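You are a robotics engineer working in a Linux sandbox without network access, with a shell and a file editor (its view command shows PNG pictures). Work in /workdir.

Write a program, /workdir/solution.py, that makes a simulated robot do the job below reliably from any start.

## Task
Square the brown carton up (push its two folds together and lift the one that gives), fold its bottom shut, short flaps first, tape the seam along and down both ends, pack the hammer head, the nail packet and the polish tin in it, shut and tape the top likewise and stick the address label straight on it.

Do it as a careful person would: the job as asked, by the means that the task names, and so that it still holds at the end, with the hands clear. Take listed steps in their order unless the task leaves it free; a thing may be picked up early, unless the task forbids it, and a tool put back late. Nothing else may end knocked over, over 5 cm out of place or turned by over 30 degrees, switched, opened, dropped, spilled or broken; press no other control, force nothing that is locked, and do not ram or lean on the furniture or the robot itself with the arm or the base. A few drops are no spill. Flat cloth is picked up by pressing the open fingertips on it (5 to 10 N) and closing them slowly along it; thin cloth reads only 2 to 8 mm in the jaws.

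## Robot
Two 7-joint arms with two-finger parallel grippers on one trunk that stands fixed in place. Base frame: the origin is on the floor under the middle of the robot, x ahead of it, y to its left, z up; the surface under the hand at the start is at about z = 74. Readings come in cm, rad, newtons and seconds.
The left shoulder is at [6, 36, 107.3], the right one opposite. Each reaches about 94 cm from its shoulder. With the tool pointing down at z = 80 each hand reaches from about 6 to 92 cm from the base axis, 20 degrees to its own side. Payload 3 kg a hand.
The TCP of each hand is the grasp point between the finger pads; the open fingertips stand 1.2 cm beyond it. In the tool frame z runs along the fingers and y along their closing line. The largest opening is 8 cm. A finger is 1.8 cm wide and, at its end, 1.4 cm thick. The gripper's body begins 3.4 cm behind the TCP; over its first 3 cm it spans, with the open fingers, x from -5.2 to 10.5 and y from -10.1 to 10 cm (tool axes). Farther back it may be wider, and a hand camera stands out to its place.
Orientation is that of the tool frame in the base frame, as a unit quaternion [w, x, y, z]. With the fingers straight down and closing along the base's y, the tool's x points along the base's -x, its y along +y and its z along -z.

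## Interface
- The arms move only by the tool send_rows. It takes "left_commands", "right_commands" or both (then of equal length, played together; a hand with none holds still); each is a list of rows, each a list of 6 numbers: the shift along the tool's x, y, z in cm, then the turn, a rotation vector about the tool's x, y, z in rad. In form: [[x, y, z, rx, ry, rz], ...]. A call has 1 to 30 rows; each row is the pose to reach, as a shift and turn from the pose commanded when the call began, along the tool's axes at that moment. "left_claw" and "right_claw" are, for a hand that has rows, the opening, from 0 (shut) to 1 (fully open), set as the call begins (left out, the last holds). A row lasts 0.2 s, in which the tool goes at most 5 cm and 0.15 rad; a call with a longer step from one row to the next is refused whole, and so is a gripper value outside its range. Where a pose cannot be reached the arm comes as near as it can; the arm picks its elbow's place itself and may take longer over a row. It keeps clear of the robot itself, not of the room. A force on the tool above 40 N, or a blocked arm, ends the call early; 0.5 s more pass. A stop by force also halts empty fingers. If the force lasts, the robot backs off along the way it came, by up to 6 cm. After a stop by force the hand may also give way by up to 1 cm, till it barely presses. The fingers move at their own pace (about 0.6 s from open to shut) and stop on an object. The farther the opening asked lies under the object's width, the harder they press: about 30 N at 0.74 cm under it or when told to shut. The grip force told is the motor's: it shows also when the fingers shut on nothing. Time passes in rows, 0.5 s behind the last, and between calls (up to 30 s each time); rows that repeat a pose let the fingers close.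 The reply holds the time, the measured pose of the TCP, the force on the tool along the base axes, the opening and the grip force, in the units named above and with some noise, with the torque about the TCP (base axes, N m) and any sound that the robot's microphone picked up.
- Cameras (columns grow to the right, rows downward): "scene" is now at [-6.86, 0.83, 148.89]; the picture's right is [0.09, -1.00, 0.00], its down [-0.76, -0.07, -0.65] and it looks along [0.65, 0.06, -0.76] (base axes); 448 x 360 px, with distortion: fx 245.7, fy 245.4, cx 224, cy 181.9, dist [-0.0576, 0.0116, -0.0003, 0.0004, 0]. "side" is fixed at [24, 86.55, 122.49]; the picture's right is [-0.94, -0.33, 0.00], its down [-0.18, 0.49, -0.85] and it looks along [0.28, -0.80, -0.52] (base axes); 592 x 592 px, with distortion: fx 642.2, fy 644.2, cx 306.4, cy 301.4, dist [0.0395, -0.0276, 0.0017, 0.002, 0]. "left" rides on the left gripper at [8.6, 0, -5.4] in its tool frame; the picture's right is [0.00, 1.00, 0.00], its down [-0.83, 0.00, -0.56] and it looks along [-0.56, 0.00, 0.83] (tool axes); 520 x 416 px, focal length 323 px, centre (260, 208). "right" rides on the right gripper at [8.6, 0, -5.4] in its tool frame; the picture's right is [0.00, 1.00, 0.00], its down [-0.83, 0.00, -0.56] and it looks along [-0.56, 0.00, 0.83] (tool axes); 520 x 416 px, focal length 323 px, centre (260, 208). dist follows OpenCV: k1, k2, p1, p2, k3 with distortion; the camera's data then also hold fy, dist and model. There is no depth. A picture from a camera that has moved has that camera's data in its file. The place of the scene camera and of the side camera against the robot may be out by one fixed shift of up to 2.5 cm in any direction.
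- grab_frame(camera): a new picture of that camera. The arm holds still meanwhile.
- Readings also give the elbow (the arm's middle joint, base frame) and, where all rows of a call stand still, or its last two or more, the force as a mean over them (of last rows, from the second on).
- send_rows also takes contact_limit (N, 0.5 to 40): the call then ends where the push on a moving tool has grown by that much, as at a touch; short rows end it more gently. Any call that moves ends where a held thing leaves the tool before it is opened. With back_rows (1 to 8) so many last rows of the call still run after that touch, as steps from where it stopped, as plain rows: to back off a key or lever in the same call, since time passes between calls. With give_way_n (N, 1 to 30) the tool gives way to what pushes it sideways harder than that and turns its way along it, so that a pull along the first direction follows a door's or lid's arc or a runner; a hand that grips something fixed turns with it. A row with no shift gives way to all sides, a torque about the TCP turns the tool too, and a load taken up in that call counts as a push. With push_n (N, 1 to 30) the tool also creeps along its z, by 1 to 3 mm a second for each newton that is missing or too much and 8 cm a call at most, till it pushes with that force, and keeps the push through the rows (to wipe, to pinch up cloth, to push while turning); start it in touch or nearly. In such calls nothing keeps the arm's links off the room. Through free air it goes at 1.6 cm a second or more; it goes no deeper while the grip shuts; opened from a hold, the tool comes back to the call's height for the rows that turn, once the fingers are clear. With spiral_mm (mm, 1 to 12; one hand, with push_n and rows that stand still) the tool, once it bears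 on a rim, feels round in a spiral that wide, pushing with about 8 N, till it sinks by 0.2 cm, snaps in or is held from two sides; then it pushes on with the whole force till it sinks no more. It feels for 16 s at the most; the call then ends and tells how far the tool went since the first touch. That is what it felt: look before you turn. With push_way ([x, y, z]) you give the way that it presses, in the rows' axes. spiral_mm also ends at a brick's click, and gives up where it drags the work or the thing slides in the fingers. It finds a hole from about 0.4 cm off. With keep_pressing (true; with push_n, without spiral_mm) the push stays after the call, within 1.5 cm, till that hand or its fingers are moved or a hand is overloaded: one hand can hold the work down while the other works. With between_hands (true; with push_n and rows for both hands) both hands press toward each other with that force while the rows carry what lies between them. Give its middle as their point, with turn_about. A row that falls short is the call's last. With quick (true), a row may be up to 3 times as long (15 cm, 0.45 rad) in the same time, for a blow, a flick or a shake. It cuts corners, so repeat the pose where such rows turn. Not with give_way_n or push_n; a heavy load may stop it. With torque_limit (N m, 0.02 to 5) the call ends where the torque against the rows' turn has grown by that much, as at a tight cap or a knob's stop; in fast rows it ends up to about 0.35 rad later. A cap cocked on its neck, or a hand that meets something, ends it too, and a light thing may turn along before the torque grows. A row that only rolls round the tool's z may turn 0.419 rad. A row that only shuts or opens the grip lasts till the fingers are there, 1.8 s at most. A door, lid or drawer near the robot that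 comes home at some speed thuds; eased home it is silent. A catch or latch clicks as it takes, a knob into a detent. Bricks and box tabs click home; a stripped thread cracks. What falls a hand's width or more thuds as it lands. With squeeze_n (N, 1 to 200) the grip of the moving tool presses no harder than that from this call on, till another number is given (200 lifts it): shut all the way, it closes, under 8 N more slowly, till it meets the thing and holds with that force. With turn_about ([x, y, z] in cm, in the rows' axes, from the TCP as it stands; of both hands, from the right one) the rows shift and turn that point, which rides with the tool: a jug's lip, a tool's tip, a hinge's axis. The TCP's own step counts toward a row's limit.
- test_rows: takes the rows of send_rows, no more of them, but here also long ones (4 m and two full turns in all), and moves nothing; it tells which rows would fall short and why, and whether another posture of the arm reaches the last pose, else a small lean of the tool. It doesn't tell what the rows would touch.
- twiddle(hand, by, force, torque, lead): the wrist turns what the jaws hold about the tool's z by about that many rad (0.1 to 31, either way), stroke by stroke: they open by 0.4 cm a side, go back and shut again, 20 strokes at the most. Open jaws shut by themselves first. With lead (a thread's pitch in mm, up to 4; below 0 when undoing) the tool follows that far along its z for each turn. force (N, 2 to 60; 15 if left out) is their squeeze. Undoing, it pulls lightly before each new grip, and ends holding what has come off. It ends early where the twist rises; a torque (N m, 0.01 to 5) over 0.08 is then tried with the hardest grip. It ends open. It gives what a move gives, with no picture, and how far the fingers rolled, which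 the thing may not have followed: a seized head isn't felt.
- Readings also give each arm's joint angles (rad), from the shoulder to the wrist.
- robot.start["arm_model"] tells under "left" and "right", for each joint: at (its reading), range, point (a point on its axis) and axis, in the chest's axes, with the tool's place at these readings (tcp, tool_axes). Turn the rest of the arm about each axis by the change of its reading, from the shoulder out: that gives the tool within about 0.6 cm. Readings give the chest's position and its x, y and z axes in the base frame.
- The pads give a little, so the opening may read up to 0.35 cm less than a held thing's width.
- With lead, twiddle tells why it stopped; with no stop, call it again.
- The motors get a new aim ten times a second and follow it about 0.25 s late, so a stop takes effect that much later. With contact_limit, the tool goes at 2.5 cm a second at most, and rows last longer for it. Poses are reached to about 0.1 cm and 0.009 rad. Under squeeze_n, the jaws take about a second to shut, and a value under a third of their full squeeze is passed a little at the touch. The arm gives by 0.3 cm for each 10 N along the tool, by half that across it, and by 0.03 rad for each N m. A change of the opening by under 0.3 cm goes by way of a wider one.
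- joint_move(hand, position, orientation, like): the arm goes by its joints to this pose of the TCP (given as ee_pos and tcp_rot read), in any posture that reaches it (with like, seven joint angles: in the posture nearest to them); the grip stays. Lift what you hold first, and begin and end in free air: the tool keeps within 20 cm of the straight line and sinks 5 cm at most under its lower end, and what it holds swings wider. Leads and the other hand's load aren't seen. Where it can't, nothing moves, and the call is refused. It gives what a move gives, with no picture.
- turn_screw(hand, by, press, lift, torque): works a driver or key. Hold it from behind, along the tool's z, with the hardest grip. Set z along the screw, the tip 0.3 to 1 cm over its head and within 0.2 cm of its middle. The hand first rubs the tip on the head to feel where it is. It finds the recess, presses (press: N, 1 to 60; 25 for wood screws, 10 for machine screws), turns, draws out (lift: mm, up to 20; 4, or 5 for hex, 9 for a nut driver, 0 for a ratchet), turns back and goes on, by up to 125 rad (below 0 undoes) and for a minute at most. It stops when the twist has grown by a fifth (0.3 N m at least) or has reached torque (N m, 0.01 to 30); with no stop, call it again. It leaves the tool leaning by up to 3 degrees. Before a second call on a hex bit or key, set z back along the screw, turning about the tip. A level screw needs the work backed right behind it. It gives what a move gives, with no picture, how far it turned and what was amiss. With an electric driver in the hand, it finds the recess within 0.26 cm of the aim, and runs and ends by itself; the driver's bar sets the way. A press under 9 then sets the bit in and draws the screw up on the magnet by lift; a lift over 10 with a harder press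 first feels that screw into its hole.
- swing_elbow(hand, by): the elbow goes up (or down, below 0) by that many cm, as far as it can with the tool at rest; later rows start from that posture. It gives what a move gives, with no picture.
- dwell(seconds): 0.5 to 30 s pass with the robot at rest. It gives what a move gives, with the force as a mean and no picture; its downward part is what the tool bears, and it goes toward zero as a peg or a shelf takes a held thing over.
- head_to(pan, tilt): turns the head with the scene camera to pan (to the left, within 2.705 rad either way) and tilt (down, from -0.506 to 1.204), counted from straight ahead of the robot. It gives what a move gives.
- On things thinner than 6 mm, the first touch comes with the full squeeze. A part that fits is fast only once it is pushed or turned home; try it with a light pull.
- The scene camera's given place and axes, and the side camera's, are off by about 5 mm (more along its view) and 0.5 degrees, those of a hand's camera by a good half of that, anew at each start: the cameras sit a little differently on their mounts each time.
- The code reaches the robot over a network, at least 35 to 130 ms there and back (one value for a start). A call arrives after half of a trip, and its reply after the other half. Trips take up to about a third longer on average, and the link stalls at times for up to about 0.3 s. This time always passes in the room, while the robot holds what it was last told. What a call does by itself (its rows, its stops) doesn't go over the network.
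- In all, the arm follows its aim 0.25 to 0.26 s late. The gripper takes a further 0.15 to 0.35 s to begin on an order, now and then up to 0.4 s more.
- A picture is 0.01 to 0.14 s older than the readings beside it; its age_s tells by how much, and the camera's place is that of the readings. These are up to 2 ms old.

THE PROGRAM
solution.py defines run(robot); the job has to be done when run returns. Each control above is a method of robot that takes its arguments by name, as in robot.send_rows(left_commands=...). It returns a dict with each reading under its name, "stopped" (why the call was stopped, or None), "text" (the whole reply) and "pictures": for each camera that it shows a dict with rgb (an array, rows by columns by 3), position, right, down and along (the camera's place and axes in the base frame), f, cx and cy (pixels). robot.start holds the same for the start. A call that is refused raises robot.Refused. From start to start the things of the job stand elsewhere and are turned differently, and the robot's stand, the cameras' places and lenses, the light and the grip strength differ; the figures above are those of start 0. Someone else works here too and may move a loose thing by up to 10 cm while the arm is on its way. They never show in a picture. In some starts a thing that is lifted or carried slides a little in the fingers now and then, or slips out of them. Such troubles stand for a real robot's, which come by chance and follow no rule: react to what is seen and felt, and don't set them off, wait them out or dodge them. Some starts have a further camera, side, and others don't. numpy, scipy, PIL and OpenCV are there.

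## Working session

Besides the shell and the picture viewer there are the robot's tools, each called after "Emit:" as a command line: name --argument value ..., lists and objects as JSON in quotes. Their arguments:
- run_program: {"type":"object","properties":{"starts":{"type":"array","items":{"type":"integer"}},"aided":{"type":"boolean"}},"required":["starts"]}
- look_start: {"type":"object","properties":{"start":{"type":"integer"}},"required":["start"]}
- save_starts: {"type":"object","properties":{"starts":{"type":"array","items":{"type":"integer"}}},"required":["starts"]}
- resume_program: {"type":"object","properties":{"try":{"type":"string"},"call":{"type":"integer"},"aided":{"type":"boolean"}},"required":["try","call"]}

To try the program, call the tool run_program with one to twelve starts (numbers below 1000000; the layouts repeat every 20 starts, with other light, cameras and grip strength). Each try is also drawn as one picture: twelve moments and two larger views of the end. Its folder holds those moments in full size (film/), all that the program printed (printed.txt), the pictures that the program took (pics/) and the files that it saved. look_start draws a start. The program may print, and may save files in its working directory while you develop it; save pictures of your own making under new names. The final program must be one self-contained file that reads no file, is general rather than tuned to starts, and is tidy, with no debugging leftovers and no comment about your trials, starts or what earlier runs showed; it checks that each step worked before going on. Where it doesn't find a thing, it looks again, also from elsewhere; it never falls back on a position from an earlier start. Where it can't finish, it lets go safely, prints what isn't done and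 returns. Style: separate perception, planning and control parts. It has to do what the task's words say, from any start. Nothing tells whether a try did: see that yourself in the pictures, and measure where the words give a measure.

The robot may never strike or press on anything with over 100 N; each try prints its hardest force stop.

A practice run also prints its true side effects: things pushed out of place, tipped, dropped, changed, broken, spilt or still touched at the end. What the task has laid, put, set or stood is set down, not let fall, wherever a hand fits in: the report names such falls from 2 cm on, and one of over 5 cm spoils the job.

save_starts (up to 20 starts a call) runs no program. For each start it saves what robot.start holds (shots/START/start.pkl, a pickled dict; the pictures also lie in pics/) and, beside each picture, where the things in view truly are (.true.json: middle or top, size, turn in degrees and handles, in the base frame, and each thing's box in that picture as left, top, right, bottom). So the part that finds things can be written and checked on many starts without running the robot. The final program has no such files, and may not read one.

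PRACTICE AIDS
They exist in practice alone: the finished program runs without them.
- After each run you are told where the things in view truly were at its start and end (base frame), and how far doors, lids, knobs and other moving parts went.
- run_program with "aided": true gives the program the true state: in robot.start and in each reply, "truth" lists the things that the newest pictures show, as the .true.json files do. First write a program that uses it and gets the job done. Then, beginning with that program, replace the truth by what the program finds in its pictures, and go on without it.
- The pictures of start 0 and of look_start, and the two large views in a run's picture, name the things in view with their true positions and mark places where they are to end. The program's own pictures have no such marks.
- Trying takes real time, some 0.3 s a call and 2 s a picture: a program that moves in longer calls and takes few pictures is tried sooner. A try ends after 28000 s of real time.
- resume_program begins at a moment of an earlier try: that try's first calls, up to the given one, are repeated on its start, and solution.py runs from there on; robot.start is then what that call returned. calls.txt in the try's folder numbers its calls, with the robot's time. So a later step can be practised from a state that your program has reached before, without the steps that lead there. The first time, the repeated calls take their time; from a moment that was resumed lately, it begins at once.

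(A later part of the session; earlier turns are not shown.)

```bash
cd /workdir && sed -n 330,660p src/f_job.py
```

```text
    def sweep(self, poses, *keys, **options):
        """Move through poses(angle, reach) for some (angle, reach) keys."""
        return self.hands.move(self.carton.frame, step=1.0, hold=2, **options, **together(*[poses(*key) for key in keys]))

    def fold_short_flaps(self):
        """Bend the short flaps far past level and hold them, so that they stay level when let go."""
        def poses(angle, reach):
            return short_flap_poses(self.carton.stance, angle, reach)

        self.expected = replace(self.carton, bends=self.carton.bends[:2] + (88,))
        self.hands.travel(self.height, self.carton.frame, FULL_OPENING, **poses(-15, 5.5))
        self.sweep(poses, (0, 5), (30, 4.5), (60, 4), (90, 3.3), (110, 3.2), (128, 3.2))
        for angle in range(136, 169, 8):
            self.sweep(poses, (angle, 3.2))
            if self.hands.load('left', 'right') > 12:
                break
        self.hands.wait(15)
        self.sweep(poses, (110, 3), (70, 3), (30, 5))
        self.hands.move(**{hand: [shifted(self.hands.aim[hand], by) for by in ((0, 0, 5), (0, 10 * side, 8))] for hand, side in SIDE.items()})
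        self.look_at_carton()
        check(self.carton.bends[2] > 65, 'the short flaps did not stay folded')

    def spin(self):
        """Turn the carton on the table by one of its long flaps."""
        work = seam_work()
        self.choose_site(work, (-5, 0, 5, 10), ITEMS)
        hands, start, end = self.hands, self.carton.frame, self.site
        swept = [start.toward(end, share).to_base(cloud([box((-END, END), (-FLANK, FLANK), (1,))])) for share in np.linspace(0, 1, 9)]
        if self.clear_away(ITEMS, np.vstack([*swept, end.to_base(work.low_space)]), Carton(end, SPREAD, UPRIGHT).bulk):
            self.look_at_carton()
            start = self.carton.frame
        self.make_way('left', start.pose(flap_pinch(10)))
        hands.travel(self.height, start, 4, left=flap_pinch(10))
        check(not hands.touch('left', flap_pinch(5.1), 4, start), 'the fingers met the flap')
        hands.grip('left', 0)
        check(0.1 < hands.width('left') < 1, 'the flap is not in the fingers')
        self.expected = replace(self.carton, frame=end)
        hands.go('left', *[start.toward(end, share).pose(flap_pinch(5.1)) for share in np.linspace(0, 1, 9)], swing=0.08, hold=2)
        hands.grip('left', 3.2, 4)
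        self.look_at_carton()
        check(abs(self.carton.frame.yaw - end.yaw) < 10 and self.carton.frame.gap(end) < 3, 'the carton did not turn with its flap')

    def splay(self):
        """Bend the long flaps outward until they stay level, so that a hand can reach deep into the carton."""
        self.expected = replace(self.carton, bends=SPREAD)
        self.hands.travel(self.height, self.carton.frame, 4, **splaying_poses(10, 9))
        self.sweep(splaying_poses, (10, 6), (-10, 5.5), (-30, 5), *[(angle, 4.2) for angle in range(-50, -156, -15)])
        self.hands.wait(10)
        self.sweep(splaying_poses, *[(angle, 4.5) for angle in range(-140, -49, 15)], (-40, 9))
        self.look_at_carton()
        check(max(self.carton.bends[:2]) < -70, 'the long flaps did not stay spread')

    def fold_long_flaps(self, *which):
        """Raise the long flaps on the sides of some hands if they are spread, fold them and hold them down."""
        def raising(*key):
            return {hand: raising_poses(*key)[hand] for hand in which}

        def folding(*key):
            return {hand: long_flap_poses(self.carton.stance, *key)[hand] for hand in which}

        bends = dict(zip(SIDE, self.carton.bends))
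        self.expected = replace(self.carton, bends=(*{**bends, **dict.fromkeys(which, AJAR[0])}.values(), AJAR[2]))
        start = min(bends[hand] for hand in which)
        if start < -50:
            self.hands.travel(self.height, self.carton.frame, 4, **raising(-102, 8))
            self.sweep(raising, *[(angle, np.interp(angle, (-75, -40), (6.4, 5.5))) for angle in np.linspace(-102, 8, 9)])
            self.hands.wait(5)
            self.sweep(raising, (-15, 5.5), (-35, 5.5), (-45, 8.5))
        start = np.clip(start, -20, 0) - 22
        self.hands.travel(self.height, self.carton.frame, 1.0, **folding(start, 9))
        self.sweep(folding, (start, 5.5))
        jammed = self.sweep(folding, (-10, 5.5), (15, 5), (30, 5), (45, 5), (60, 5), (75, 4.6), limits={'contact_limit': 16})
        check(not jammed, 'the long flaps catch on the short ones')
        self.sweep(folding, (85, 4.2), (93, 4))
        self.hands.wait(10)
        self.carton, self.expected = self.expected, None

    def shut_long_flaps(self):
        """Fold both long flaps, and end with the left hand pressing on both, astride the seam."""
        hands, frame, stance = self.hands, self.carton.frame, self.carton.stance

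        def straddle(*key):
            return {'left': straddling_pose(stance, *key)}

        if self.carton.bends[0] < -50:
            # The contents keep the short flaps from being creased enough to stay level, so one hand holds them down.
            hands.travel(self.height, frame, FULL_OPENING, left=holding_pose(3))
            hands.go('left', holding_pose(-0.7), frame=frame, step=0.8)
            self.fold_long_flaps('right')
            hands.push(12, keep=True, right=[])
            hands.shift('left', (0, 1, 3), (0, 9, 10), frame=frame)
            self.fold_long_flaps('left')
        else:
            self.fold_long_flaps('left', 'right')
            hands.push(12, keep=True, right=[])
        hands.go('left', *[long_flap_poses(stance, *key)['left'] for key in ((60, 5), (30, 5), (0, 6), (-10, 8))], frame=frame, step=1.0)
        hands.travel(frame.origin[2] + stance.top + 10, frame, STRADDLE_OPENING, **straddle(-10, 8))
        self.sweep(straddle, (-5, 6), (20, 5.2), (40, 5), (60, 4.5), (75, 4.2), (88, 3.8))
        self.pin()
        check(abs(frame.to_local(hands.pose('left')[0])[2] - straddle(90, 3.8)['left'][0][2]) < 0.7, 'the long flaps do not lie flat')
        hands.shift('right', (1, -1, 3), (3, -8, 8), frame=frame)
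        self.carton = replace(self.carton, bends=SHUT)

    def pin(self):
        self.hands.push(17, keep=True, left=[])
        self.pinning = True

    # ---- taping

    def roller(self):
        """Where the right hand means the gun's roller to be, in the carton's frame."""
        position, axes = self.carton.frame.local_pose(self.hands.aim['right'])
        return position + axes @ ROLLER_IN_HAND

    def roll(self, *keys, force=None, way=None, **options):
        """Take the roller through (x, z, tilt) keys, pressing along a way if a force is given."""
        poses, frame = [roller_pose(*key) for key in keys], self.carton.frame
        if force:
            return self.hands.push(force, unit(way), frame, **{'step': 0.5, 'hold': 3, **options}, right=poses)
        return self.hands.go('right', *poses, frame=frame, **{'step': 0.4, 'swing': 0.05, 'hold': 4, **options})

    def drag_on_roller(self):
        return (self.carton.frame.axes.T @ self.hands.force('right'))[0]

    def roll_along_wall(self, end, *keys):
        """Feel for the far (1) or the near (-1) wall and press the roller along it through (z, tilt) keys; returns the wall's x."""
        met = self.hands.touch('right', roller_pose(self.roller()[0] - 3.2 * end, *keys[0]), 2.5, self.carton.frame, 0.25)
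        check(met, 'the roller does not meet the wall')
        touching, depth = self.roller()[0], TAPE_PRESSURE * roller_give(keys[0][1])
        for z, tilt in keys:
            for _ in range(4):
                self.roll((touching - end * depth, z, tilt))
                missing = TAPE_PRESSURE - end * self.drag_on_roller()
                if abs(missing) < 1.0 or missing > 0 and depth == MOST_GIVE:
                    break
                depth = min(depth + missing * roller_give(tilt), MOST_GIVE)
            check(3 < end * self.drag_on_roller() < 9, 'the roller does not bear on the wall')
        return touching - end * ROLLER_RADIUS

    def tape_far_end(self):
        """Roll up the far wall and over its edge; returns the edge's x."""
        top, low = self.carton.stance.top, leg_end(self.carton.stance)
        self.roll(*taping_keys(self.carton.stance)[:3], step=4, swing=0.12)
        edge = self.roll_along_wall(1, (low, FAR_TILT), (low + 1.3, FAR_TILT), (low + 2.6, FAR_TILT), (top - 0.6, TOP_TILT))
        self.roll((self.roller()[0], top + 0.5, TOP_TILT), (edge + 0.1, top + 1.3, TOP_TILT), (edge, top + 1.8, TOP_TILT))
        for inward in (0.5, 1.0, 1.6):
            self.roll((self.roller()[0], top + 2, TOP_TILT), (edge - inward, top + 2, TOP_TILT), (edge - inward, top + 1.5, TOP_TILT), hold=1)
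            self.roll((edge - inward, top + 1.5, TOP_TILT), force=7, way=-EZ, hold=6)
            if self.drag_on_roller() < 1.8:
                return edge
        raise Trouble('the roller does not get over the far edge')

    def roll_on_top(self, x, tilt):
        self.roll((x, self.roller()[2], tilt), force=7, way=-EZ)
        check(abs(self.drag_on_roller()) < 3.5 and abs(self.roller()[2] - ROLLER_RADIUS - self.carton.stance.top) < 2, 'the roller does not run on the seam')

    def tape_seam(self, edge):
        """Roll to the near edge; on the way the left hand moves aside. Returns the height of the roller's middle on the lid."""
        for x in (7.5, 5):
            self.roll_on_top(x, TOP_TILT)
        level, way = self.roller()[2] + 0.2, steadying_way(self.carton.stance)
        if self.carton.frame.to_local(self.hands.aim['left'][0])[1] < 3:
            self.hands.go('left', *way, frame=self.carton.frame, step=2)
            self.pin()
        for x, tilt in ((-3, -20), (edge + 1.2, EDGE_TILT)):
            self.roll_on_top(x, tilt)
        return level

    def tape_near_end(self, edge, level):
        """Roll off the near edge and down the wall, and tip the gun up until its blade cuts the tape."""
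        top, low, clear = level - ROLLER_RADIUS, leg_end(self.carton.stance), edge - ROLLER_RADIUS - 0.8
        self.roll((edge - 0.6, self.roller()[2], EDGE_TILT), (clear, self.roller()[2], EDGE_TILT - 8), (clear, top - 1.4, NEAR_TILT))
        wall = self.roll_along_wall(-1, *[(z, NEAR_TILT) for z in (top - 1.4, top - 0.7, low + 2, low + 0.3)])
        self.roll((self.roller()[0], low + 1, -55))
        wall += 0.4
        for tilt in (-45, -41, -39, -37, -35, -34, -33, -32):
            self.hands.go('right', cutting_pose(wall, low + 1, tilt), frame=self.carton.frame, step=0.5, swing=0.05, hold=2)
            if self.hands.heard('snap'):
                break
            wall += 0.1 * (3.5 + self.drag_on_roller())
        check(self.hands.heard('snap'), 'the tape was not cut')
        self.roll(*taping_keys(self.carton.stance)[-3:], step=3, swing=0.12, hold=1)

    def take_gun(self):
        """Pick up the gun wherever it lies, and hold it up near its own place."""
        self.pick_up(GUN, 17)
        (x, y, _), axes = self.held[2]
        height = TABLE_HEIGHT + self.carton.stance.top + 13
        self.hands.travel(height, hold=3, right=(vec(min(x, 62), y, height), axes))

    def run_gun(self):
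        self.look_at_carton()
        self.take_gun()
        near_edge = self.tape_far_end() - 2 * END
        self.tape_near_end(near_edge, self.tape_seam(near_edge))

    def return_gun(self):
        if not self.held:
            self.take_gun()
        self.put_back()
        self.hands.shift('right', 3 * EZ, opening=FULL_OPENING, hold=4)
        home, now = self.rests[GUN], self.find_again(GUN, [self.view('right')])
        check(home.gap(now) < 3 and abs(wrap(now.yaw - home.yaw)) < 15, 'the tape gun is not back in its place')
        del self.rests[GUN]

    def shut_and_tape(self):
        if self.carton.bends == SHUT:
            self.hands.travel(self.height, self.carton.frame, STRADDLE_OPENING, left=shifted(straddling_pose(self.carton.stance, 90, 3.8), 0.6 * EZ))
            self.pin()
        else:
            self.shut_long_flaps()
        self.persist('run the tape gun over the seam', self.run_gun, self.free_hand)
        self.persist('put the tape gun back', self.return_gun, self.free_hand)
        self.hands.shift('left', (0, 2, 4), frame=self.carton.frame)
        self.pinning = False
        self.look_at_carton()
        for end in (1, -1):
            self.hands.travel(self.height, self.carton.frame, hold=3, right=end_viewpoint(self.carton.stance, end))
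            seam, leg = measure_tape(self.view('right'), self.carton, end)
            self.note('tape', end, round(seam, 2), round(leg, 2))
            check(seam > 0.85 and leg > 0.75, 'the tape does not run along the seam and down both ends')

    def note(self, *what):
        pass

    # ---- packing

    def bring(self, item):
        """Carry an item into the carton and set it down there."""
        hands, frame = self.hands, self.carton.frame
        hand = self.pick_up(item, 13)
        x, y, yaw = PACKING[item]
        aside = frame.to_local(hands.aim[hand][0])[1]
        height = CARRY_HEIGHT if abs(aside) > 15 else CARRY_HEIGHT + 7
        hands.travel(TABLE_HEIGHT + height, frame, **{hand: (vec(x, np.sign(aside) * 16, height), upright(yaw))})
        hands.go(hand, *[(vec(x, y, z), upright(yaw)) for z in (height, UPRIGHT.top - 1)], frame=frame, step=3, hold=3)
        check(hands.width(hand) > 2, f'the {item.name} slipped out')
        self.set_down(hand, frame.pose((vec(x, y, UPRIGHT.top - 3), upright(yaw))))

    def pack(self, item):
        if not (item in self.rests and self.sees_inside(item)):
            self.bring(item)
            check(self.sees_inside(item), f'the {item.name} is not in the carton')
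        self.look_at_carton()
        del self.places[item], self.rests[item]

    # ---- labelling

    def label(self):
        hands = self.hands
        hand, _ = self.approach(FEEDER, lambda: ('left', self.places[FEEDER].pose((vec(-4, 0, FEEDER_TOP), upright()))), 11)
        feeder, frame = self.places[FEEDER], self.carton.frame
        around, held = label_scoop()
        hands.travel(TABLE_HEIGHT + 20, feeder, 2.2, left=shifted(around, (-3.5, 0, 0)))
        hands.go('left', around, frame=feeder, step=0.8, hold=2)
        hands.go('left', around, held, frame=feeder, step=0.35, hold=4, opening=0)
        hands.shift('left', (0.3, 0, 2), (1.5, 0, 5), (2, 0, 10), frame=feeder, step=0.5, hold=2)
        hands.travel(TABLE_HEIGHT + 22, frame, left=label_laying_pose(5.9, 8))
        hands.go('left', *[label_laying_pose(*key) for key in ((6.3, 5.8), (7.2, 4.5), (7.8, 3.5))], frame=frame, step=0.4, hold=2)
        check(coloured_area([self.view('left')], LABEL.colour, frame.moved(LABEL_PLACE + 3 * EX), 2, 3) > 5, 'the label is not in the fingers')
        hands.travel(self.height, frame, DRAG_OPENING, right=shifted(label_pinning_pose(5), (0, -2, 0)))
        hands.go('right', label_pinning_pose(0.8), frame=frame, step=1.5)
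        hands.push(6, keep=True, right=[])
        hands.grip('left', 1.6, 4)
        hands.shift('left', (-1, 0.5, 0), (-2.5, 1.5, 0), (-4, 4, 1), frame=frame, step=0.4)
        hands.shift('right', 4 * EZ, step=1.5)
        hands.travel(self.height, lookout_frame(self.site), FULL_OPENING, left=lookout_poses()['left'])
        for x in (3.3, 1.1, -1.1, -3.3):
            hands.travel(frame.origin[2] + UPRIGHT.top + 5, frame, 1.6, right=tip_at(LABEL_PLACE + vec(x, 0, 0.6), upright()))
            hands.push(6, right=[])
        views = self.look_at_carton()
        frame = self.carton.frame
        label = find_thing(LABEL, views, frame.origin[2] + UPRIGHT.top, (), within(frame, 11))
        check(label, 'the label is not on the carton')
        self.note('label', frame.to_local(label.origin), wrap(label.yaw - frame.yaw, 180))
        check(abs(wrap(label.yaw - frame.yaw, 180)) < 5, 'the label is not straight')

    # ---- trying again

    def persist(self, name, step, recover):
        """Try a step up to three times, with a recovery before each new try."""
        for tried in range(3):
            try:
                if tried:
                    recover()
                return step()
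            except Trouble as trouble:
                print(f'Trying to {name}: {trouble}.')
        raise Trouble(f'three tries to {name} failed')

    def free_hand(self):
        """Put back what a hand still carries."""
        if self.held and self.hands.width(self.held[0]) > 1:
            hand = self.held[0]
            x, _, z = self.hands.aim[hand][0] - self.site.origin * EX
            away = np.clip(x / 6, -2, 2)
            self.hands.shift(hand, (away, 0, 1), (away, 0, max(self.height + 13 - z, 9)), step=2)
            self.put_back()
        self.held = None

    def let_go(self):
        """Put back what a hand still carries and draw both hands out of the work."""
        self.free_hand()
        self.pinning = False
        self.hands.move(step=1.0, **{hand: [shifted(pose, -4 * pose[1][:, 2])] for hand, pose in self.hands.aim.items()})

    def recover(self):
        """Let go, and see what state the carton is in."""
        self.let_go()
        last = self.carton or self.expected
        if last:
            states = LYING_STATES if not last.stance else (AJAR,) if last.bends == SHUT else ()
            self.look_at_carton(*[replace(last, bends=bends) for bends in states])
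            if not self.carton.stance and self.carton.bends[0] < 12:
                self.places[FLAT], self.carton = self.carton.frame, None


def run(robot):
    job = Job(robot)
    steps = job.steps()
    try:
        while steps:
            job.persist(*steps[0], job.recover)
            del steps[0]
    except Trouble:
        print('Not done: ' + '; '.join(name for name, _ in steps) + '.')
        with contextlib.suppress(Trouble):
            job.let_go()
```

```bash
cd /workdir && cat src/c_perception.py; cat src/dev.py
```

```text
# ======================================================================================================
# Perception
# ======================================================================================================

@dataclass(frozen=True)
class View:
    """A hand camera's picture with the camera's place; the columns of axes are its right, down and along."""
    hand: str
    rgb: np.ndarray
    position: np.ndarray
    axes: np.ndarray
    focal: float
    centre: np.ndarray
    tint: np.ndarray = None     # log of red/green, green/blue and brightness, each against the table's
    valid: np.ndarray = None    # pixels that the fingers do not hide

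    @staticmethod
    def of(hand, picture):
        axes = np.column_stack([picture[name] for name in ('right', 'down', 'along')])
        return View(hand, picture['rgb'], vec(*picture['position']), Rotation.from_matrix(axes).as_matrix(),
                    picture['f'], vec(picture['cx'], picture['cy']) - 0.5)

    def remounted(self, mount):
        """The view with its camera shifted (cm) and turned (degrees) in its own axes."""
        return replace(self, position=self.position + self.axes @ mount[:3], axes=self.axes @ rot(mount[3:], 1.0))

    def project(self, points):
        local = (points - self.position) @ self.axes
        return self.centre + self.focal * local[..., :2] / np.maximum(local[..., 2:], 1.0)

    def rays(self, pixels):
        return unit(np.column_stack([(pixels - self.centre) / self.focal, np.ones(len(pixels))]) @ self.axes.T)

    def sample(self, image, points):
        """Values of an image where points (rows by columns by 3) are seen; zero outside the picture."""
        pixels = self.project(points).astype(np.float32)
        return cv2.remap(image.astype(np.float32), pixels[..., 0], pixels[..., 1], cv2.INTER_LINEAR)


def finger_free(shape):
    """Mask of the pixels that the open fingers leave free."""
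    rows, columns = np.indices(shape[:2]) / vec(*shape[:2])[:, None, None]
    return ((rows < 0.66) | (np.abs(columns - 0.5) < 0.19)).astype(np.float32)


def calibrate_mounts(views, table):
    """Shift and turn of each hand's camera on its mount, such that features seen twice line up."""
    sift = cv2.SIFT_create(nfeatures=1500, contrastThreshold=0.012)
    features = [sift.detectAndCompute(cv2.cvtColor(view.rgb, cv2.COLOR_RGB2GRAY), finger_free(view.rgb.shape).astype(np.uint8))
                for view in views]
    pairs = []
    for (i, (points_i, marks_i)), (j, (points_j, marks_j)) in itertools.combinations(enumerate(features), 2):
        if min(len(points_i), len(points_j)) < 2:
            continue
        matches = [m for m, second in cv2.BFMatcher().knnMatch(marks_i, marks_j, k=2) if m.distance < 0.8 * second.distance]
        if matches:
            pairs.append((i, j, np.array([points_i[m.queryIdx].pt for m in matches]) - 0.25,
                          np.array([points_j[m.trainIdx].pt for m in matches]) - 0.25))

    def misses(mounts):
        """For each match, by how much its two rays miss each other and at what height."""
        moved = [view.remounted(mounts[:6] if view.hand == 'left' else mounts[6:]) for view in views]
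        gaps, heights = [], []
        for i, j, pixels_i, pixels_j in pairs:
            first, second, offset = moved[i].rays(pixels_i), moved[j].rays(pixels_j), moved[j].position - moved[i].position
            normal = np.cross(first, second)
            size = np.linalg.norm(normal, axis=1) + 1e-9
            gaps.append(normal @ offset / size)
            heights.append(moved[i].position[2] + first[:, 2] * np.sum(np.cross(offset, second) * normal, axis=1) / size ** 2)
        return np.concatenate(gaps), np.concatenate(heights) - table

    mounts = np.zeros(12)
    if pairs:
        gaps, heights = misses(mounts)
        good = (np.abs(gaps) < 1.5) & (heights > -2.5) & (heights < 30)
        for scale in (0.3, 0.1, 0.05):
            mounts = optimize.least_squares(lambda m: np.r_[misses(m)[0][good], 0.15 * m], mounts, loss='cauchy', f_scale=scale).x
    return {'left': mounts[:6], 'right': mounts[6:]}


def log_colours(rgb):
    red, green, blue = np.log(cv2.GaussianBlur(rgb.astype(np.float32), (0, 0), 1.0) + 6).transpose(2, 0, 1)
    return np.dstack([red - green, green - blue, (red + green + blue) / 3])


def table_colour(views, table):
    """Log colour of the bare table: of the brown that one camera's views show there, the part that is less yellow than card."""
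    ahead = np.dstack([*np.meshgrid(np.arange(45.0, 65), np.arange(-50.0, 60)), np.full((110, 20), table)])
    colours = np.vstack([view.sample(log_colours(view.rgb), ahead)[view.sample(finger_free(view.rgb.shape), ahead) > 0.99]
                         for view in views])
    brown = colours[np.abs(colours[:, 0] - np.median(colours[:, 0])) < 0.07]
    return np.median(brown[np.abs(brown[:, 1] - np.percentile(brown[:, 1], 20)) < 0.04], axis=0)


class Cameras:
    """Knows how the hand cameras sit on their mounts and how the table looks to each."""

    def __init__(self, views, table):
        self.mounts = calibrate_mounts(views, table)
        self.table_colour = {hand: table_colour([view for view in views if view.hand == hand], table) for hand in SIDE}

    def develop(self, view):
        return replace(view.remounted(self.mounts[view.hand]), valid=finger_free(view.rgb.shape),
                       tint=log_colours(view.rgb) - self.table_colour[view.hand])


def ramp(values, against, certain):
    """Evidence that goes from -1 at one value to 1 at the other."""
    return np.clip(2 * (values - against) / (certain - against) - 1, -1, 1)


def evidence(view, colour):
    """How much each pixel speaks for a colour, from -1 to 1."""
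    redness, yellowness, lightness = view.tint.transpose(2, 0, 1)
    warmth = redness + yellowness
    grey = ramp(warmth, -0.06, -0.25)
    if colour == 'blue':
        values = np.minimum(grey, cv2.dilate(ramp(warmth, -0.56, -0.72), np.ones((61, 61))))
    elif colour == 'white':
        values = cv2.morphologyEx(np.minimum(grey, ramp(lightness, 0.0, 0.5)), cv2.MORPH_CLOSE, np.ones((9, 9)))
    else:
        values = {'grey': grey, 'wood': -grey, 'red': ramp(redness, 0.1, 0.3), 'card': ramp(yellowness, 0.015, 0.08)}[colour]
    return cv2.GaussianBlur(values.astype(np.float32), (0, 0), 1.2)


def fill_parts(shape, outlines):
    """Mask of the convex hulls of some sets of pixels."""
    mask = np.zeros(shape, np.uint8)
    for pixels in outlines:
        cv2.fillConvexPoly(mask, cv2.convexHull(np.rint(16 * np.clip(pixels, -2000, 2500)).astype(np.int32)), 1, shift=4)
    return mask


def silhouette(view, parts):
    return fill_parts(view.rgb.shape[:2], [view.project(part) for part in parts])


CELL = 0.5
PLAN = np.dstack(np.meshgrid(np.arange(10, 115, CELL), np.arange(-70, 85, CELL)))


def within(frame, reach):
    """The plan's cells near a frame."""
    return np.linalg.norm(PLAN - frame.origin[:2], axis=2) < reach


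def on_table(table):
    """The plan's cells inside the table's outline."""
    return fill_parts(PLAN.shape[:2], [(table[:, 0] - PLAN[0, 0]) / CELL]) > 0


def climb(score, guess, steps):
    """The parameters, from a guess on, at which a score is highest."""
    simplex = guess + np.vstack([np.zeros(len(guess)), np.diag(steps)])
    return optimize.minimize(lambda p: -score(p), guess, method='Nelder-Mead',
                             options={'initial_simplex': simplex, 'xatol': 0.02, 'fatol': np.inf, 'maxfev': 50 * len(guess)}).x


class Search:
    """Looks for a shape of one colour in some views, disregarding what other, known parts cover."""

    def __init__(self, views, colour, known=()):
        self.views = views
        self.weights = [view.valid * (1 - cv2.dilate(silhouette(view, known), np.ones((5, 5)))) for view in views]
        self.maps = [evidence(view, colour) * weight for view, weight in zip(views, self.weights)]

    def at(self, points):
        """The evidence at points (rows by columns by 3); zero where no view shows them."""
        total = sum(view.sample(values, points) for view, values in zip(self.views, self.maps))
        return total / (0.3 + sum(view.sample(weight, points) for view, weight in zip(self.views, self.weights)))

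    def plan(self, height):
        return self.at(np.dstack([PLAN, np.full(PLAN.shape[:2], height)])).astype(np.float32)

    def spots(self, parts, height, yaws, allowed):
        """For each yaw, the (x, y, yaw) among the allowed cells at which the parts' footprint stands out best at a height."""
        plan = self.plan(height)
        reach = int(np.linalg.norm(np.vstack(parts)[:, :2], axis=1).max() / CELL) + 5
        for yaw in yaws:
            inside = fill_parts((2 * reach + 1,) * 2, [(part @ rot(EZ, yaw).T)[:, :2] / CELL + reach for part in parts]).astype(np.float32)
            around = cv2.dilate(inside, np.ones((9, 9))) - inside
            response = np.where(allowed, cv2.filter2D(plan, -1, inside / inside.sum() - around / around.sum()), -9)
            yield vec(*PLAN[np.unravel_index(response.argmax(), response.shape)], yaw)

    def score(self, parts):
        return sum(np.vdot(silhouette(view, parts), values) for view, values in zip(self.views, self.maps))

    def fit(self, model, guess, steps):
        """The parameters, from a guess on, at which a model's silhouette covers the most evidence."""
        for share in (1.0, 0.4, 0.15):
            guess = climb(lambda p: self.score(model(p)), guess, share * vec(*steps))
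        return guess

    def contrast(self, parts):
        """Mean evidence inside the silhouette less that around it: near 2 for a perfect match."""
        sums = np.zeros((2, 2))
        for view, values, weight in zip(self.views, self.maps, self.weights):
            inside = silhouette(view, parts)
            for k, mask in enumerate((inside, cv2.dilate(inside, np.ones((21, 21))) - inside)):
                sums[k] += np.vdot(mask, values), np.vdot(mask, weight)
        inside, around = sums[:, 0] / (sums[:, 1] + 100)
        return inside - around


BOX_EDGES = np.array([(k, k | bit) for k in range(8) for bit in (1, 2, 4) if not k & bit])


def edge_pieces(boxes):
    """The first and the second ends of short pieces of some boxes' edges."""
    ends, shares = np.array(boxes)[:, BOX_EDGES].reshape(-1, 1, 2, 3), np.linspace(0.04, 0.96, 11)[:, None]
    points = ends[:, :, 0] + shares * (ends[:, :, 1] - ends[:, :, 0])
    return np.stack([points[:, :-1], points[:, 1:]]).reshape(2, -1, 3)


def hidden(points, eye, boxes):
    """Which points some boxes hide from an eye."""
    covered = np.zeros(len(points), bool)
    for corners in boxes:
        inverse = np.linalg.inv(corners[[4, 2, 1]] - corners[0])
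        crossings = (vec(0.01, 0.99)[:, None, None] - (eye - corners[0]) @ inverse) / ((points - eye) @ inverse + 1e-9)
        covered |= crossings.min(axis=0).max(axis=1) < np.minimum(crossings.max(axis=0).min(axis=1), 1)
    return covered


class Edges:
    """Tells how well the edges of some boxes, near a first place, lie on steps of brightness in views blurred by some pixels."""

    def __init__(self, views, boxes, known, blur):
        middles = edge_pieces(boxes).mean(axis=0)
        self.views = views
        self.slopes = [17 * np.hypot(blur, 1) * np.dstack(np.gradient(cv2.GaussianBlur(view.tint @ (0, -1, 1), (0, 0), blur))) for view in views]
        self.seen = [(view.sample(view.valid, middles[None])[0] > 0.99) & ~hidden(middles, view.position, [*boxes, *known]) for view in views]

    def score(self, boxes):
        """The share of the visible edges' length that shows."""
        pieces, shown, total = edge_pieces(boxes), 0, 1
        for view, slopes, seen in zip(self.views, self.slopes, self.seen):
            if seen.any():
                runs, slope = np.subtract(*view.project(pieces[:, seen])), view.sample(slopes, pieces[:, seen].mean(axis=0)[None])[0]
                lengths = np.linalg.norm(runs, axis=1) + 1e-6
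                shown += lengths @ np.tanh(np.abs((slope * runs) @ (1, -1)) / lengths)
                total += lengths.sum()
        return shown / total


GOOD_CONTRAST, GOOD_CARTON = 0.95, 0.65


def level_frame(parameters, level):
    return Frame(vec(*parameters[:2], level), wrap(parameters[2]))


def find_thing(thing, views, level, known, allowed):
    """The frame of a thing that stands on a level among the allowed cells, or None."""
    def model(parameters):
        return level_frame(parameters, level).place(thing.parts)

    search = Search(views, thing.colour, known)
    height, yaws = (0, range(-30, 31, 10)) if thing is LEAFLET else (thing.size[2], range(0, thing.period, 8))
    spots = search.spots(thing.parts, level + height, yaws, allowed)
    found = search.fit(model, max(spots, key=lambda p: search.score(model(p)) * max(search.contrast(model(p)), 0.01)), (1, 1, 5))
    return level_frame(found, level) if search.contrast(model(found)) > GOOD_CONTRAST else None


def find_table(views, level):
    """Outline (x, y) of the part of the table that the views show."""
    wood = cv2.morphologyEx((Search(views, 'wood').plan(level) > 0.4).astype(np.uint8), cv2.MORPH_OPEN, np.ones((7, 7)))
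    _, patches, stats, _ = cv2.connectedComponentsWithStats(wood)
    return cv2.convexHull(PLAN[patches == 1 + stats[1:, cv2.CC_STAT_AREA].argmax()].astype(np.float32))


def find_feeder(views, level, known, allowed):
    """The feeder's frame, with x along its label and away from the label's free end, or None."""
    body = find_thing(FEEDER, views, level, known, allowed)
    label = body and find_thing(LABEL, views, level + FEEDER_TOP, (), within(body, 6))
    if not label:
        return None
    yaw = label.yaw if label.to_local(body.origin)[0] > 0 else wrap(label.yaw + 180)
    return Frame(label.origin, yaw).moved((-LABEL_ON_FEEDER, 0, -FEEDER_TOP))


def find_flat(views, level, known, allowed, last=None):
    """The flat carton's frame, or None. Its last frame, or else the slots between its upper flaps, tell its ends apart."""
    frame = find_thing(FLAT, views, level, known, allowed)
    if frame is None:
        return None

    def slot_darkness(candidate):
        strips = candidate.to_base(box(np.r_[-10.5:-5.4:0.5, 5.5:10.6:0.5], np.arange(1.5, 4.6, 0.15), (1.0,)).reshape(22, -1, 3))
        seen = [view.sample(view.tint[..., 2], strips).mean(axis=0) for view in views if view.sample(view.valid, strips).min() > 0.99]
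        return np.mean([np.median(profile) - profile.min() for profile in seen]) if seen else 0.0

    frame = frame.nearest_turn(last, 180) if last else max((frame, Frame(frame.origin, wrap(frame.yaw + 180))), key=slot_darkness)
    search = Search(views, FLAT.colour, known)
    return level_frame(search.fit(lambda p: level_frame(p, level).place(FLAT.parts), vec(*frame.origin[:2], frame.yaw), (0.4, 0.4, 2)), level)


def fit_carton(views, guess, known):
    """The opened carton near a guess, and how well it fits. Its colour tells roughly where it is, and its edges exactly."""
    search, loose = Search(views, 'card', known), () if guess.bends == SHUT else guess.bends

    def carton(parameters):
        return replace(guess, frame=level_frame(parameters, guess.frame.origin[2]), bends=tuple(parameters[3:]) or guess.bends)

    def sharpened(parameters):
        def merit(p):
            return edges.score(carton(p).bulk) - 0.0015 * np.abs(p[3:] - loose).sum()

        for blur in (5, 2.5, 1):
            edges = Edges(views, carton(parameters).bulk, known, blur)
            parameters = climb(merit, parameters, blur * np.r_[0.15, 0.15, 0.7, [3] * len(loose)])
        return merit(parameters), carton(parameters)

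    place = vec(*guess.frame.origin[:2], guess.frame.yaw)
    rough = np.r_[search.fit(lambda p: carton(p).bulk, place, (3, 3, 8)), loose]
    starts = np.r_[place, loose], rough, search.fit(lambda p: carton(p).bulk, rough, (0.7, 0.7, 3) + (15,) * len(loose))
    merit, found = max(map(sharpened, starts), key=lambda fit: fit[0])
    return merit + 0.15 * search.contrast(found.bulk), found


def find_carton(views, guesses, known):
    """The opened carton in whichever of some states fits best, or None; in doubt, the first state."""
    fits = [fit_carton(views, guess, known) for guess in guesses]
    merit, found = max(fits, key=lambda fit: fit[0] + 0.03 * (fit is fits[0]))
    return found if merit > GOOD_CARTON else None


def coloured_area(views, colour, frame, half_length, half_width):
    """The area (square cm) that shows a colour in a level rectangle around a frame."""
    xs, ys = (np.arange(-half, half + 0.1, CELL) for half in (half_length, half_width))
    return CELL ** 2 * np.sum(Search(views, colour).at(frame.to_base(box(xs, ys, (0,)).reshape(len(xs), -1, 3))) > 0.3)


def taped_share(view, middle, across):
    """The share of some points on a strip's middle line at which it is warmer in colour than the card on both sides."""
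    def warmth(*offsets):
        return view.sample(view.tint @ (1, 1, 0), middle[:, None] + np.outer(offsets, across)).mean(axis=1)

    return np.mean(warmth(-1.2, -0.6, 0.6, 1.2) - warmth(-5, -4, 4, 5) > 0.12)


def measure_tape(view, carton, end):
    """In a view of the far (1) or the near (-1) end: the shares of that half of the seam and of its leg that tape covers."""
    frame, top = carton.frame, carton.stance.top
    strips = box(end * np.arange(0, 9.6, 0.5), (0,), (top,)), box((end * END,), (0,), top - np.arange(0.5, 4.1, 0.25))
    return [taped_share(view, frame.to_base(strip), frame.axes[:, 1]) for strip in strips]


# ---------------- dev harness (not part of the final file) ----------------
import pickle, base64, time, traceback, zlib
np.set_printoptions(precision=1, suppress=True, linewidth=200)
RANGE = np.array([[-2.9, -1.76, -2.9, 0.07, -2.9, -0.6, -3.6], [2.9, 1.76, 2.9, 3.07, 2.9, 3.1, 2.1]])
THINGS = {t.name: t for t in (HAMMER, PACKET, TIN, GUN, FEEDER, LABEL, LEAFLET, FLAT)}
def fs(f): return 'None' if f is None else '(%.1f,%.1f,%.1f)' % (*f.origin[:2], f.yaw)
class Tap:
    def __init__(s, robot, calls=0):
        s.r = robot; s.start = dict(robot.start); s.start.setdefault('pictures', {}); s.start.setdefault('arm_model', ARM_MODEL); s.Refused = robot.Refused; s.calls = calls; s.stage = '-'; s.f = open('log.txt', 'w')
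        s.truth = {}; s.shots = []; s.now = {}; s.job = None
    def log(s, *a): print(*a, file=s.f, flush=True)
    def __getattr__(s, name):
        fn = getattr(s.r, name)
        def call(**k):
            s.calls += 1
            try: rep = fn(**k)
            except Exception as e: s.log(s.calls, s.stage, name, 'REFUSED', e); raise
            if name == 'grab_frame':
                T = rep.get('truth') or []; T = T['things'] if isinstance(T, dict) else T
                s.now = {t['name']: t for t in T}; s.truth.update(s.now)
                s.shots.append(dict(call=s.calls, stage=s.stage, truth=s.now, state=pack_state(s.job))); pickle.dump(s.shots, open('shots.pkl', 'wb'))
                s.log(s.calls, s.stage, 'picture', k['camera']); return rep
            if 'left_ee_pos' not in rep: return rep
            notes = [l[:150] for l in rep['text'].split('\n') if not l.startswith(('time_s', 'left_', 'right_', 'chest', 'head pan', 'stops so far')) and 'joints allow' not in l]
            o = ''; K = s.job.carton.frame if s.job.carton else Frame(vec(0, 0, 74))
            for h in SIDE:
                if name == 'send_rows' and h + '_commands' not in k and np.linalg.norm(rep[h + '_ft_force']) < 2.5: continue
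                q = np.array(rep[h + '_joint angles']); m = np.minimum(q - RANGE[0], RANGE[1] - q)
                o += ' %s%s F%s T%.2f w%.2f%s' % (h[0].upper(), K.to_local(rep[h + '_ee_pos']), K.axes.T @ rep[h + '_ft_force'], np.linalg.norm(rep[h + '_ft_torque']), rep[h + '_grip_width'], ' LIM%s' % q if m.min() < 0.12 else '')
            s.log(s.calls, s.stage, name[:4], ''.join(x[0] for x in ('push_n', 'contact_limit') if x in k), o.replace('[ ', '[').replace('  ', ' '), rep['stopped'] or '', notes or '')
            return rep
        return call
    def angles(s):
        return ' '.join(sorted('%s=%.0f' % (''.join(w[0] for w in n.split()[2:]), t['now']) for n, t in s.truth.items() if 'now' in t))
    def true_carton(s):
        T = s.now
        for p, q in (('brown carton', 'brown carton back wall'), ('brown carton left wall', 'brown carton right wall')):
            if p in T and q in T:
                a, b = vec(*T[p]['centre']), vec(*T[q]['centre']); return '(%.1f,%.1f,%.1f)' % (*((a + b) / 2)[:2], wrap(bearing(a - b) + (90 if p == 'brown carton' else 0) + 45, 180) - 45)
def pack_state(j):
    f = lambda F: F and (F.origin.tolist(), float(F.yaw))
    if j.cameras is None: return None
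    return dict(mounts={h: m.tolist() for h, m in j.cameras.mounts.items()}, colour={h: m.tolist() for h, m in j.cameras.table_colour.items()}, table=None if j.table is None else j.table.tolist(), site=f(j.site),
                places={t.name: f(F) for t, F in j.places.items()}, carton=j.carton and (f(j.carton.frame), [float(b) for b in j.carton.bends], j.carton.stance and j.carton.stance.middle))
def unpack_state(j, S):
    f = lambda F: F and Frame(vec(*F[0]), F[1])
    j.cameras = Cameras.__new__(Cameras); j.cameras.mounts = {h: vec(*m) for h, m in S['mounts'].items()}; j.cameras.table_colour = {h: np.float32(m) for h, m in S['colour'].items()}
    j.table = S['table'] and np.float32(S['table']); j.site = f(S['site']); j.places = {THINGS[n]: f(F) for n, F in S['places'].items()}
    c = S['carton']; j.carton = c and Carton(f(c[0]), tuple(c[1]), {None: None, BOTTOM_UP.middle: BOTTOM_UP, UPRIGHT.middle: UPRIGHT}[c[2]])
class DevHands(Hands):
    def move(s, *a, **k):
        s.ROWS_PER_CALL = FILM[1] if s.robot.stage in FILM[0] and 'limits' not in k else 30
        return super().move(*a, **k)
    def _rows(s, hand, poses):
        if s.ROWS_PER_CALL < 30 and s.robot.calls != getattr(s, 'filmed', 0): s.robot.grab_frame(camera=FILM[2]); s.filmed = s.robot.calls
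        return super()._rows(hand, poses)
    def _paths(s, ways, *a):
        paths = super()._paths(ways, *a); n = len(next(iter(paths.values()))); worst = 99; room = 99
        fixed = Obstacles([p for t, F in s.job.places.items() if t in (LEAFLET, FEEDER) for p in F.place(t.bulk)])
        for k in sorted(set(range(0, n, 3)) | {n - 1}):
            P = {h: paths[h][k] if h in paths else s.aim[h] for h in SIDE}
            if np.linalg.norm(P['left'][0] - P['right'][0]) < 40:
                worst = min(worst, Obstacles([P['left'][0] + b @ P['left'][1].T for b in hand_boxes(s.width('left'))]).clearance(hand_points(P['right'], s.width('right'))))
            for h in paths: room = min(room, fixed.clearance(hand_points(P[h], s.width(h))))
        if worst < 3 or room < 1.5: s.robot.log('      near: hands %.1f fixed %.1f' % (worst, room))
        return paths
class DevJob(Job):
    def note(s, *a): s.tap.log('   NOTE', *a); print(*a)
    def find(s, thing, views, reach=None):
        r = super().find(thing, views, reach); T = [t for n, t in s.tap.truth.items() if n.endswith(thing.name)]
        s.tap.log('   found', thing.name, fs(r), [(t['centre'][:2], t['yaw'], t.get('tilt')) for t in T] if thing is not FLAT else ''); return r
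    def persist(s, name, step, recover):
        def logged(f):
            def g():
                try: return f()
                except Trouble as trouble:
                    s.tap.log('   TROUBLE', str(trouble)[:200], [f.name for f in traceback.extract_tb(trouble.__traceback__)][1:]); print('call', s.tap.calls, end=' '); s.troubles += 1
                    if s.troubles >= TRIES: print(name, str(trouble)[:200]); raise StopIteration
                    raise
            return g
        return super().persist(name, logged(step), logged(recover))
    troubles = 0
    def look_at_carton(s, *a):
        try: return super().look_at_carton(*a)
        finally: s.tap.log('   carton', s.carton and fs(s.carton.frame), s.carton and np.round(s.carton.bends), 'true', s.tap.true_carton(), s.tap.angles())
def run(robot):
    tap = Tap(robot, RESUME['call'] if RESUME else 0); job = tap.job = DevJob(tap); job.tap = tap; states = {}; job.hands = DevHands(tap); job.hands.job = job
    if RESUME: unpack_state(job, RESUME['state'])
    steps = job.steps(); steps.insert(1, ('-', lambda: None))
    for k, (name, step) in enumerate(steps):
        if k < (RESUME['step'] if RESUME else 0) or k > LAST: continue
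        tap.stage = 's%d' % k; tap.log('==', k, name, 'site', fs(job.site)); states[k] = dict(step=k, call=tap.calls, state=pack_state(job)); pickle.dump(states, open('states.pkl', 'wb'))
        try: job.persist(name, step, job.recover)
        except (StopIteration, Trouble): return
    states[k + 1] = dict(step=k + 1, call=tap.calls, state=pack_state(job)); pickle.dump(states, open('states.pkl', 'wb')); print('done', tap.calls)
```

```bash
cd /workdir && cat tmp/dry.py; cat tmp/lg.sh; cat tmp/lib.py; cat tmp/i1.py; cat tmp/i2.py; cat build.py; ls runs | tail -30
```

```text
"""kinematic dry run of the Job with ideal perception: joint margins and clearances per step"""
exec(open('/workdir/tmp/post.py').read())
LAY=pickle.load(open('/workdir/tmp/layouts.pkl','rb')); S0=pickle.load(open('/workdir/shots/0/start.pkl','rb'))
TH={t.name:t for t in (HAMMER,PACKET,TIN,GUN,FEEDER,LEAFLET,FLAT)}
def check(c,complaint):
    if not c and ('free place' in complaint or 'gets at' in complaint): raise Trouble(complaint)
def segdist(a,b,c,d):
    t=np.linspace(0,1,7)[:,None]; A=a+(b-a)*t; B=c+(d-c)*t; return np.linalg.norm(A[:,None]-B[None],axis=2).min()
class Bot: start=S0; Refused=ValueError
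class DryHands(Hands):
    def __init__(s,robot):
        super().__init__(robot); s.q={h:vec(*S0[h+'_joint angles']) for h in SIDE}; s.w={h:8. for h in SIDE}; s.rec={}; s.tag=''; s.rows=0; s.clear=True; s.trace=[]
    def note(s,key,v,extra=''):
        r=s.rec.setdefault(s.tag,{})
        if v<r.get(key,(99,))[0]: r[key]=(v,extra,s.where())
    def where(s):
        f=sys._getframe()
        while f and not isinstance(f.f_locals.get('self'),Job): f=f.f_back
        if f.f_code.co_name in ('sweep','roll'): f=f.f_back
        return '%s:%d'%(f.f_code.co_name,f.f_lineno-f.f_code.co_firstlineno)
    def pose(s,h): return s.aim[h] if hasattr(s,'aim') else super().pose(h)
    def force(s,h): return s.job.carton.frame.axes@vec(5.2,0,0) if s.job.held and s.job.carton and s.job.roller()[2]<s.job.carton.stance.top else np.zeros(3)
    def width(s,h): return s.w[h]
    def heard(s,x): return 'cut' if abs(s.aim['right'][1][2,0])>cos(42) else ''
    def wait(s,t): s.rows+=t*5
    def view(s,h): return None
    def unwind(s,h):
        s.q[h]=ik(h,*s.aim[h],Arm.EASY)[0] if s.job.always or np.abs(s.q[h][[2,4]]).max()>0.5 else s.q[h]
    def move(s,frame=BASE,step=4.5,swing=0.14,hold=1,opening=None,limits=None,**ways):
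        W={h:[frame.pose(p) for p in w] for h,w in ways.items()}
        s.rows+=len(next(iter(s._paths(W,step,swing,hold).values())))+3
        paths=s._paths(W,3.0,0.12,1)
        for h in ways:
            if opening is not None: s.w[h]=opening
        fixed=Obstacles([p for t,F in s.job.places.items() if t in (LEAFLET,FEEDER) or t is GUN and not s.job.gunning for p in F.place(t.bulk)])
        for k in range(len(next(iter(paths.values())))):
            for h in paths:
                s.aim[h]=paths[h][k]; q=globals()['step'](h,s.q[h],s.aim[h],2); m=margin(q); s.note(h[0].upper(),m.min(),'j%d%s'%(m.argmin()+1,'+' if q[m.argmin()]>RG[m.argmin()].mean() else '-'))
                if m.min()<-0.4: q=ik(h,*s.aim[h],Arm.EASY)[0]
                s.q[h]=q; s.trace.append((s.tag,h,q))
            if s.clear and k%2==0:
                B={h:[s.aim[h][0]+b@s.aim[h][1].T for b in hand_boxes(s.w[h])] for h in SIDE}
                if np.linalg.norm(s.aim['left'][0]-s.aim['right'][0])<38: s.note('hands',Obstacles(B['left']).clearance(hand_points(s.aim['right'],s.w['right'])))
                for h in paths: s.note('fixed',fixed.clearance(hand_points(s.aim[h],s.w[h])),h[0])
                if s.job.held and s.job.gunning: s.note('gun',fixed.clearance(s.aim['right'][0]+(cloud(GUN.bulk)-GUN_GRIP)@upright()@s.aim['right'][1].T))
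                L={h:fkj(h,s.q[h])[3] for h in SIDE}; ch={h:[L[h][1],L[h][3],L[h][5],L[h][6],s.aim[h][0]-8*s.aim[h][1][:,2]] for h in SIDE}
                s.note('arms',min(segdist(a,b,c,d) for a,b in zip(ch['left'],ch['left'][1:]) for c,d in zip(ch['right'],ch['right'][1:]))-12)
                for h in paths: s.note('links',min(fixed.clearance(np.linspace(ch[h][1],ch[h][2],5)),fixed.clearance(np.array(ch[h][2:4])),ch[h][2][2]-74,ch[h][3][2]-74)-6,h[0])
        return False
class DryJob(Job):
    always=False; gunning=False
    def view(s,h): return None
    def survey(self):
        self.photograph(SURVEY); P=LAY[self.k]; d=P['d']
        self.places={TH[n]:Frame(vec(*P[n][0],74),P[n][1]) for n in TH}; self.table=np.float32(box((33.5+d[0],103+d[0]),(-50+d[1],66+d[1]),(0,))[[0,1,3,2],None,:2])
    def find_again(s,t,v): return s.places[t]
    def look_at_carton(self,*a): self.look_out(); self.carton=self.expected or self.carton; self.expected=None; return []
    def pick_up(s,t,*a): s.gunning=t is GUN; return super().pick_up(t,*a)
    def look_out(s): r=super().look_out(); s.gunning=False; return r
    def choose_site(s,*a): super().choose_site(*a); s.sites=getattr(s,'sites','')+fs(s.site)
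    def drag(s,item,good): a=s.places[item]; s.gunning=item is GUN; super().drag(item,good); s.gunning=False; s.sites+=' drag %s %.0f '%(item.name,a.gap(s.places[item]))
def coloured_area(*a): return 20
def measure_tape(*a): return 1,1
def find_thing(*a): return Frame(np.zeros(3))
def dry(k,J=DryJob,clear=True,first=0,last=99):
    j=J(Bot); j.k=k; j.hands=DryHands(Bot); j.hands.job=j; j.hands.clear=clear
    for i,(n,st) in enumerate(j.steps()[:1]+[('-',lambda:0)]+j.steps()[1:]):
        if i>last or 0<i<first: continue
        j.hands.tag='s%d'%i
        try: st()
        except Exception as e: print('  EXC',n,repr(e)); break
    return j
LIMITS=dict(L=0.12,R=0.12,hands=1.0,fixed=1.0,gun=1.0,arms=0.5,links=0.5)
def report(j):
    print(j.k,LAY[j.k]['d'].round(),'site',j.sites,'t=%ds'%(j.hands.rows/5))
    for t,r in j.hands.rec.items():
        o=['%s %.2f %s %s'%(k,*v) for k,v in r.items() if v[0]<LIMITS[k]]
        if o: print('   ',t,' | '.join(o))
if __name__=='__main__':
    for k in map(int,sys.argv[1:]): report(dry(k)); sys.stdout.flush()
#!/bin/bash
# lg.sh RUN_start from-step [to-step]
awk -v a="$2" -v b="${3:-99}" '/^== /{f=($2>=a && $2<=b)} f' /workdir/runs/$1/log.txt | grep -v ' picture ' | sed -E "s/stopped in row [0-9]+ \(([a-z])[a-z]+ hand\): the force on the tool changed[^[]*(\[[^]]*\])?/TOUCH/; s/the force on the tool passed its limit/FORCE/; s/ \(the readings are from after.*//; s/ send / /; s/  +/ /g; s/heard: //" | cut -c1-${W:-170}
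import sys,time,pickle,glob,os; sys.path.insert(0,'/workdir/tmp')
from pk import *
from truth import truth
exec(''.join(open(f).read() for f in sorted(glob.glob('/workdir/src/[a-f]_*.py'))))
np.set_printoptions(precision=2,suppress=True,linewidth=200)
def prep(P,n=8):
    V=[View.of(p['cam'],p) for p in P]; C=Cameras(V[:n],74.0); return [C.develop(v) for v in V]
def draw(v,parts,im=None,col=(0,255,0)):
    im=v.rgb.copy() if im is None else im
    c,_=cv2.findContours(silhouette(v,parts),cv2.RETR_LIST,cv2.CHAIN_APPROX_NONE); cv2.drawContours(im,c,-1,col,1); return im
def fs(f): return 'None' if f is None else '(%.1f,%.1f,%.1f)'%(*f.origin[:2],f.yaw)
_d=open('/workdir/src/dev.py').read(); exec(_d[_d.index('THINGS ='):_d.index('def fs')]); exec(_d[_d.index('def unpack_state'):_d.index('class DevHands')])
class _J: pass
def state_of(p):
    j=_J(); unpack_state(j,p['state']); return j
def views_of(run,*calls):
    P=[p for p in pics(run) if p.get('call') in calls]; j=state_of(P[0]); return j,[j.cameras.develop(View.of(p['cam'],p)) for p in P],P
exec(open('/workdir/tmp/dry.py').read().split("if __name__")[0])
j=DryJob(Bot); far=Obstacles([box((200,201),(0,1),(0,1))])
for site in ((55,14),(60,13),(63,15)):
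    for eye,tilt in (((21,-17,19),22),((21,-17,15),22),((20,-20,15),28),((19,-18,13),30),((20,-22,13),36),((21,-17,15),36),((19,-17,16),36)):
        e=vec(eye[0],eye[1],BOTTOM_UP.top+eye[2]); p=viewpoint(e,bearing(END*EX-e),tilt); F=Frame(vec(*site,74))
        r,w=j.arms['right'].rehearse([F],[lookout_poses()['right'],p]); v=View('r',None,e,(p[1]@rot(EY,-CAMERA_TILT)@np.array([[0,1,0],[-1,0,0],[0,0,1.]]).T),323,vec(260,208))
        print(site,eye,tilt,'room %.2f'%r[0],'wrist dist %.1f'%np.linalg.norm(w[-1,0]-SHOULDER['right']),'tcp',p[0].round(1),v.project(np.array([[0,5,16.35],[0,-5,16.35],[10.35,5,12],[10.35,-5,12]])).round().tolist())
for k in (0,1):
    P=LAY[k]; d=P['d']; j.places={TH[n]:Frame(vec(*P[n][0],74),P[n][1]) for n in TH}; j.table=np.float32(box((33.5+d[0],103+d[0]),(-50+d[1],66+d[1]),(0,))[[0,1,3,2],None,:2])
    W=squaring_work(); Job.choose_site(j,W,(-15,-10,-5,0),(*ITEMS,GUN)); g=Obstacles(j.places[GUN].place(GUN.bulk))
    print(k,fs(j.site),'gun clr',g.clearance(j.site.to_base(W.low_space)),'room',W.room(j.site,Obstacles(j.parts(FLAT,GUN,*ITEMS)),j.table))
    Job.choose_site(j,W,(-15,-10,-5,0),ITEMS); print('   hard',fs(j.site),W.room(j.site,Obstacles(j.parts(FLAT,*ITEMS)),j.table))
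exec(open('tmp/lib.py').read())
LAY=pickle.load(open('/workdir/tmp/layouts.pkl','rb'))
for r in sorted(glob.glob('runs/05[57]_*')):
    n=int(r.split('start')[1]); S=pickle.load(open(r+'/states.pkl','rb'))[2]['state']; t=np.float32(S['table']); d=LAY[n%20]['d']
    def edge(y):
        xs=np.arange(5,70,0.25); return next(x for x in xs if inside_table(t,(x,y))>=0)-33.5-d[0]
    print(n,d,[round(edge(y),1) for y in (-35,-15,5,25,45)])
"""python build.py final | dev [tries=N] [last=K] [from=RUN:STEP]"""
import sys, glob, pickle
src = ''.join(open(f).read() for f in sorted(glob.glob('/workdir/src/[a-f]_*.py')))
if sys.argv[1] == 'dev':
    o = dict(a.split('=') for a in sys.argv[2:]); R = None
    if 'from' in o:
        run, step = o['from'].split(':'); R = pickle.load(open(glob.glob('/workdir/runs/%s*' % run)[0] + '/states.pkl', 'rb'))[int(step)]
        print('resume', glob.glob('/workdir/runs/%s*' % run)[0].split('/')[-1], 'call', R['call'])
    src += '\nARM_MODEL = %r\n' % pickle.load(open('/workdir/shots/0/start.pkl', 'rb'))['arm_model']
    src += open('/workdir/src/dev.py').read() + '\nTRIES, LAST, RESUME, FILM = %s, %s, %r, %r\n' % (o.get('tries', 1), o.get('last', 99), R, (o.get('film', '').split(','), int(o.get('rows', 8)), o.get('cam', 'scene')))
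open('/workdir/solution.py', 'w').write(src); compile(src, 'solution.py', 'exec')
054_start24
054_start26
054_start27
054_start28
054_start29
055_start23
055_start25
055_start30
055_start31
055_start32
055_start33
055_start34
055_start35
055_start36
055_start37
055_start38
055_start39
056_start0
057_start30
057_start32
057_start38
057_start40
057_start41
057_start44
057_start47
057_start48
057_start51
057_start52
057_start53
057_start55
```

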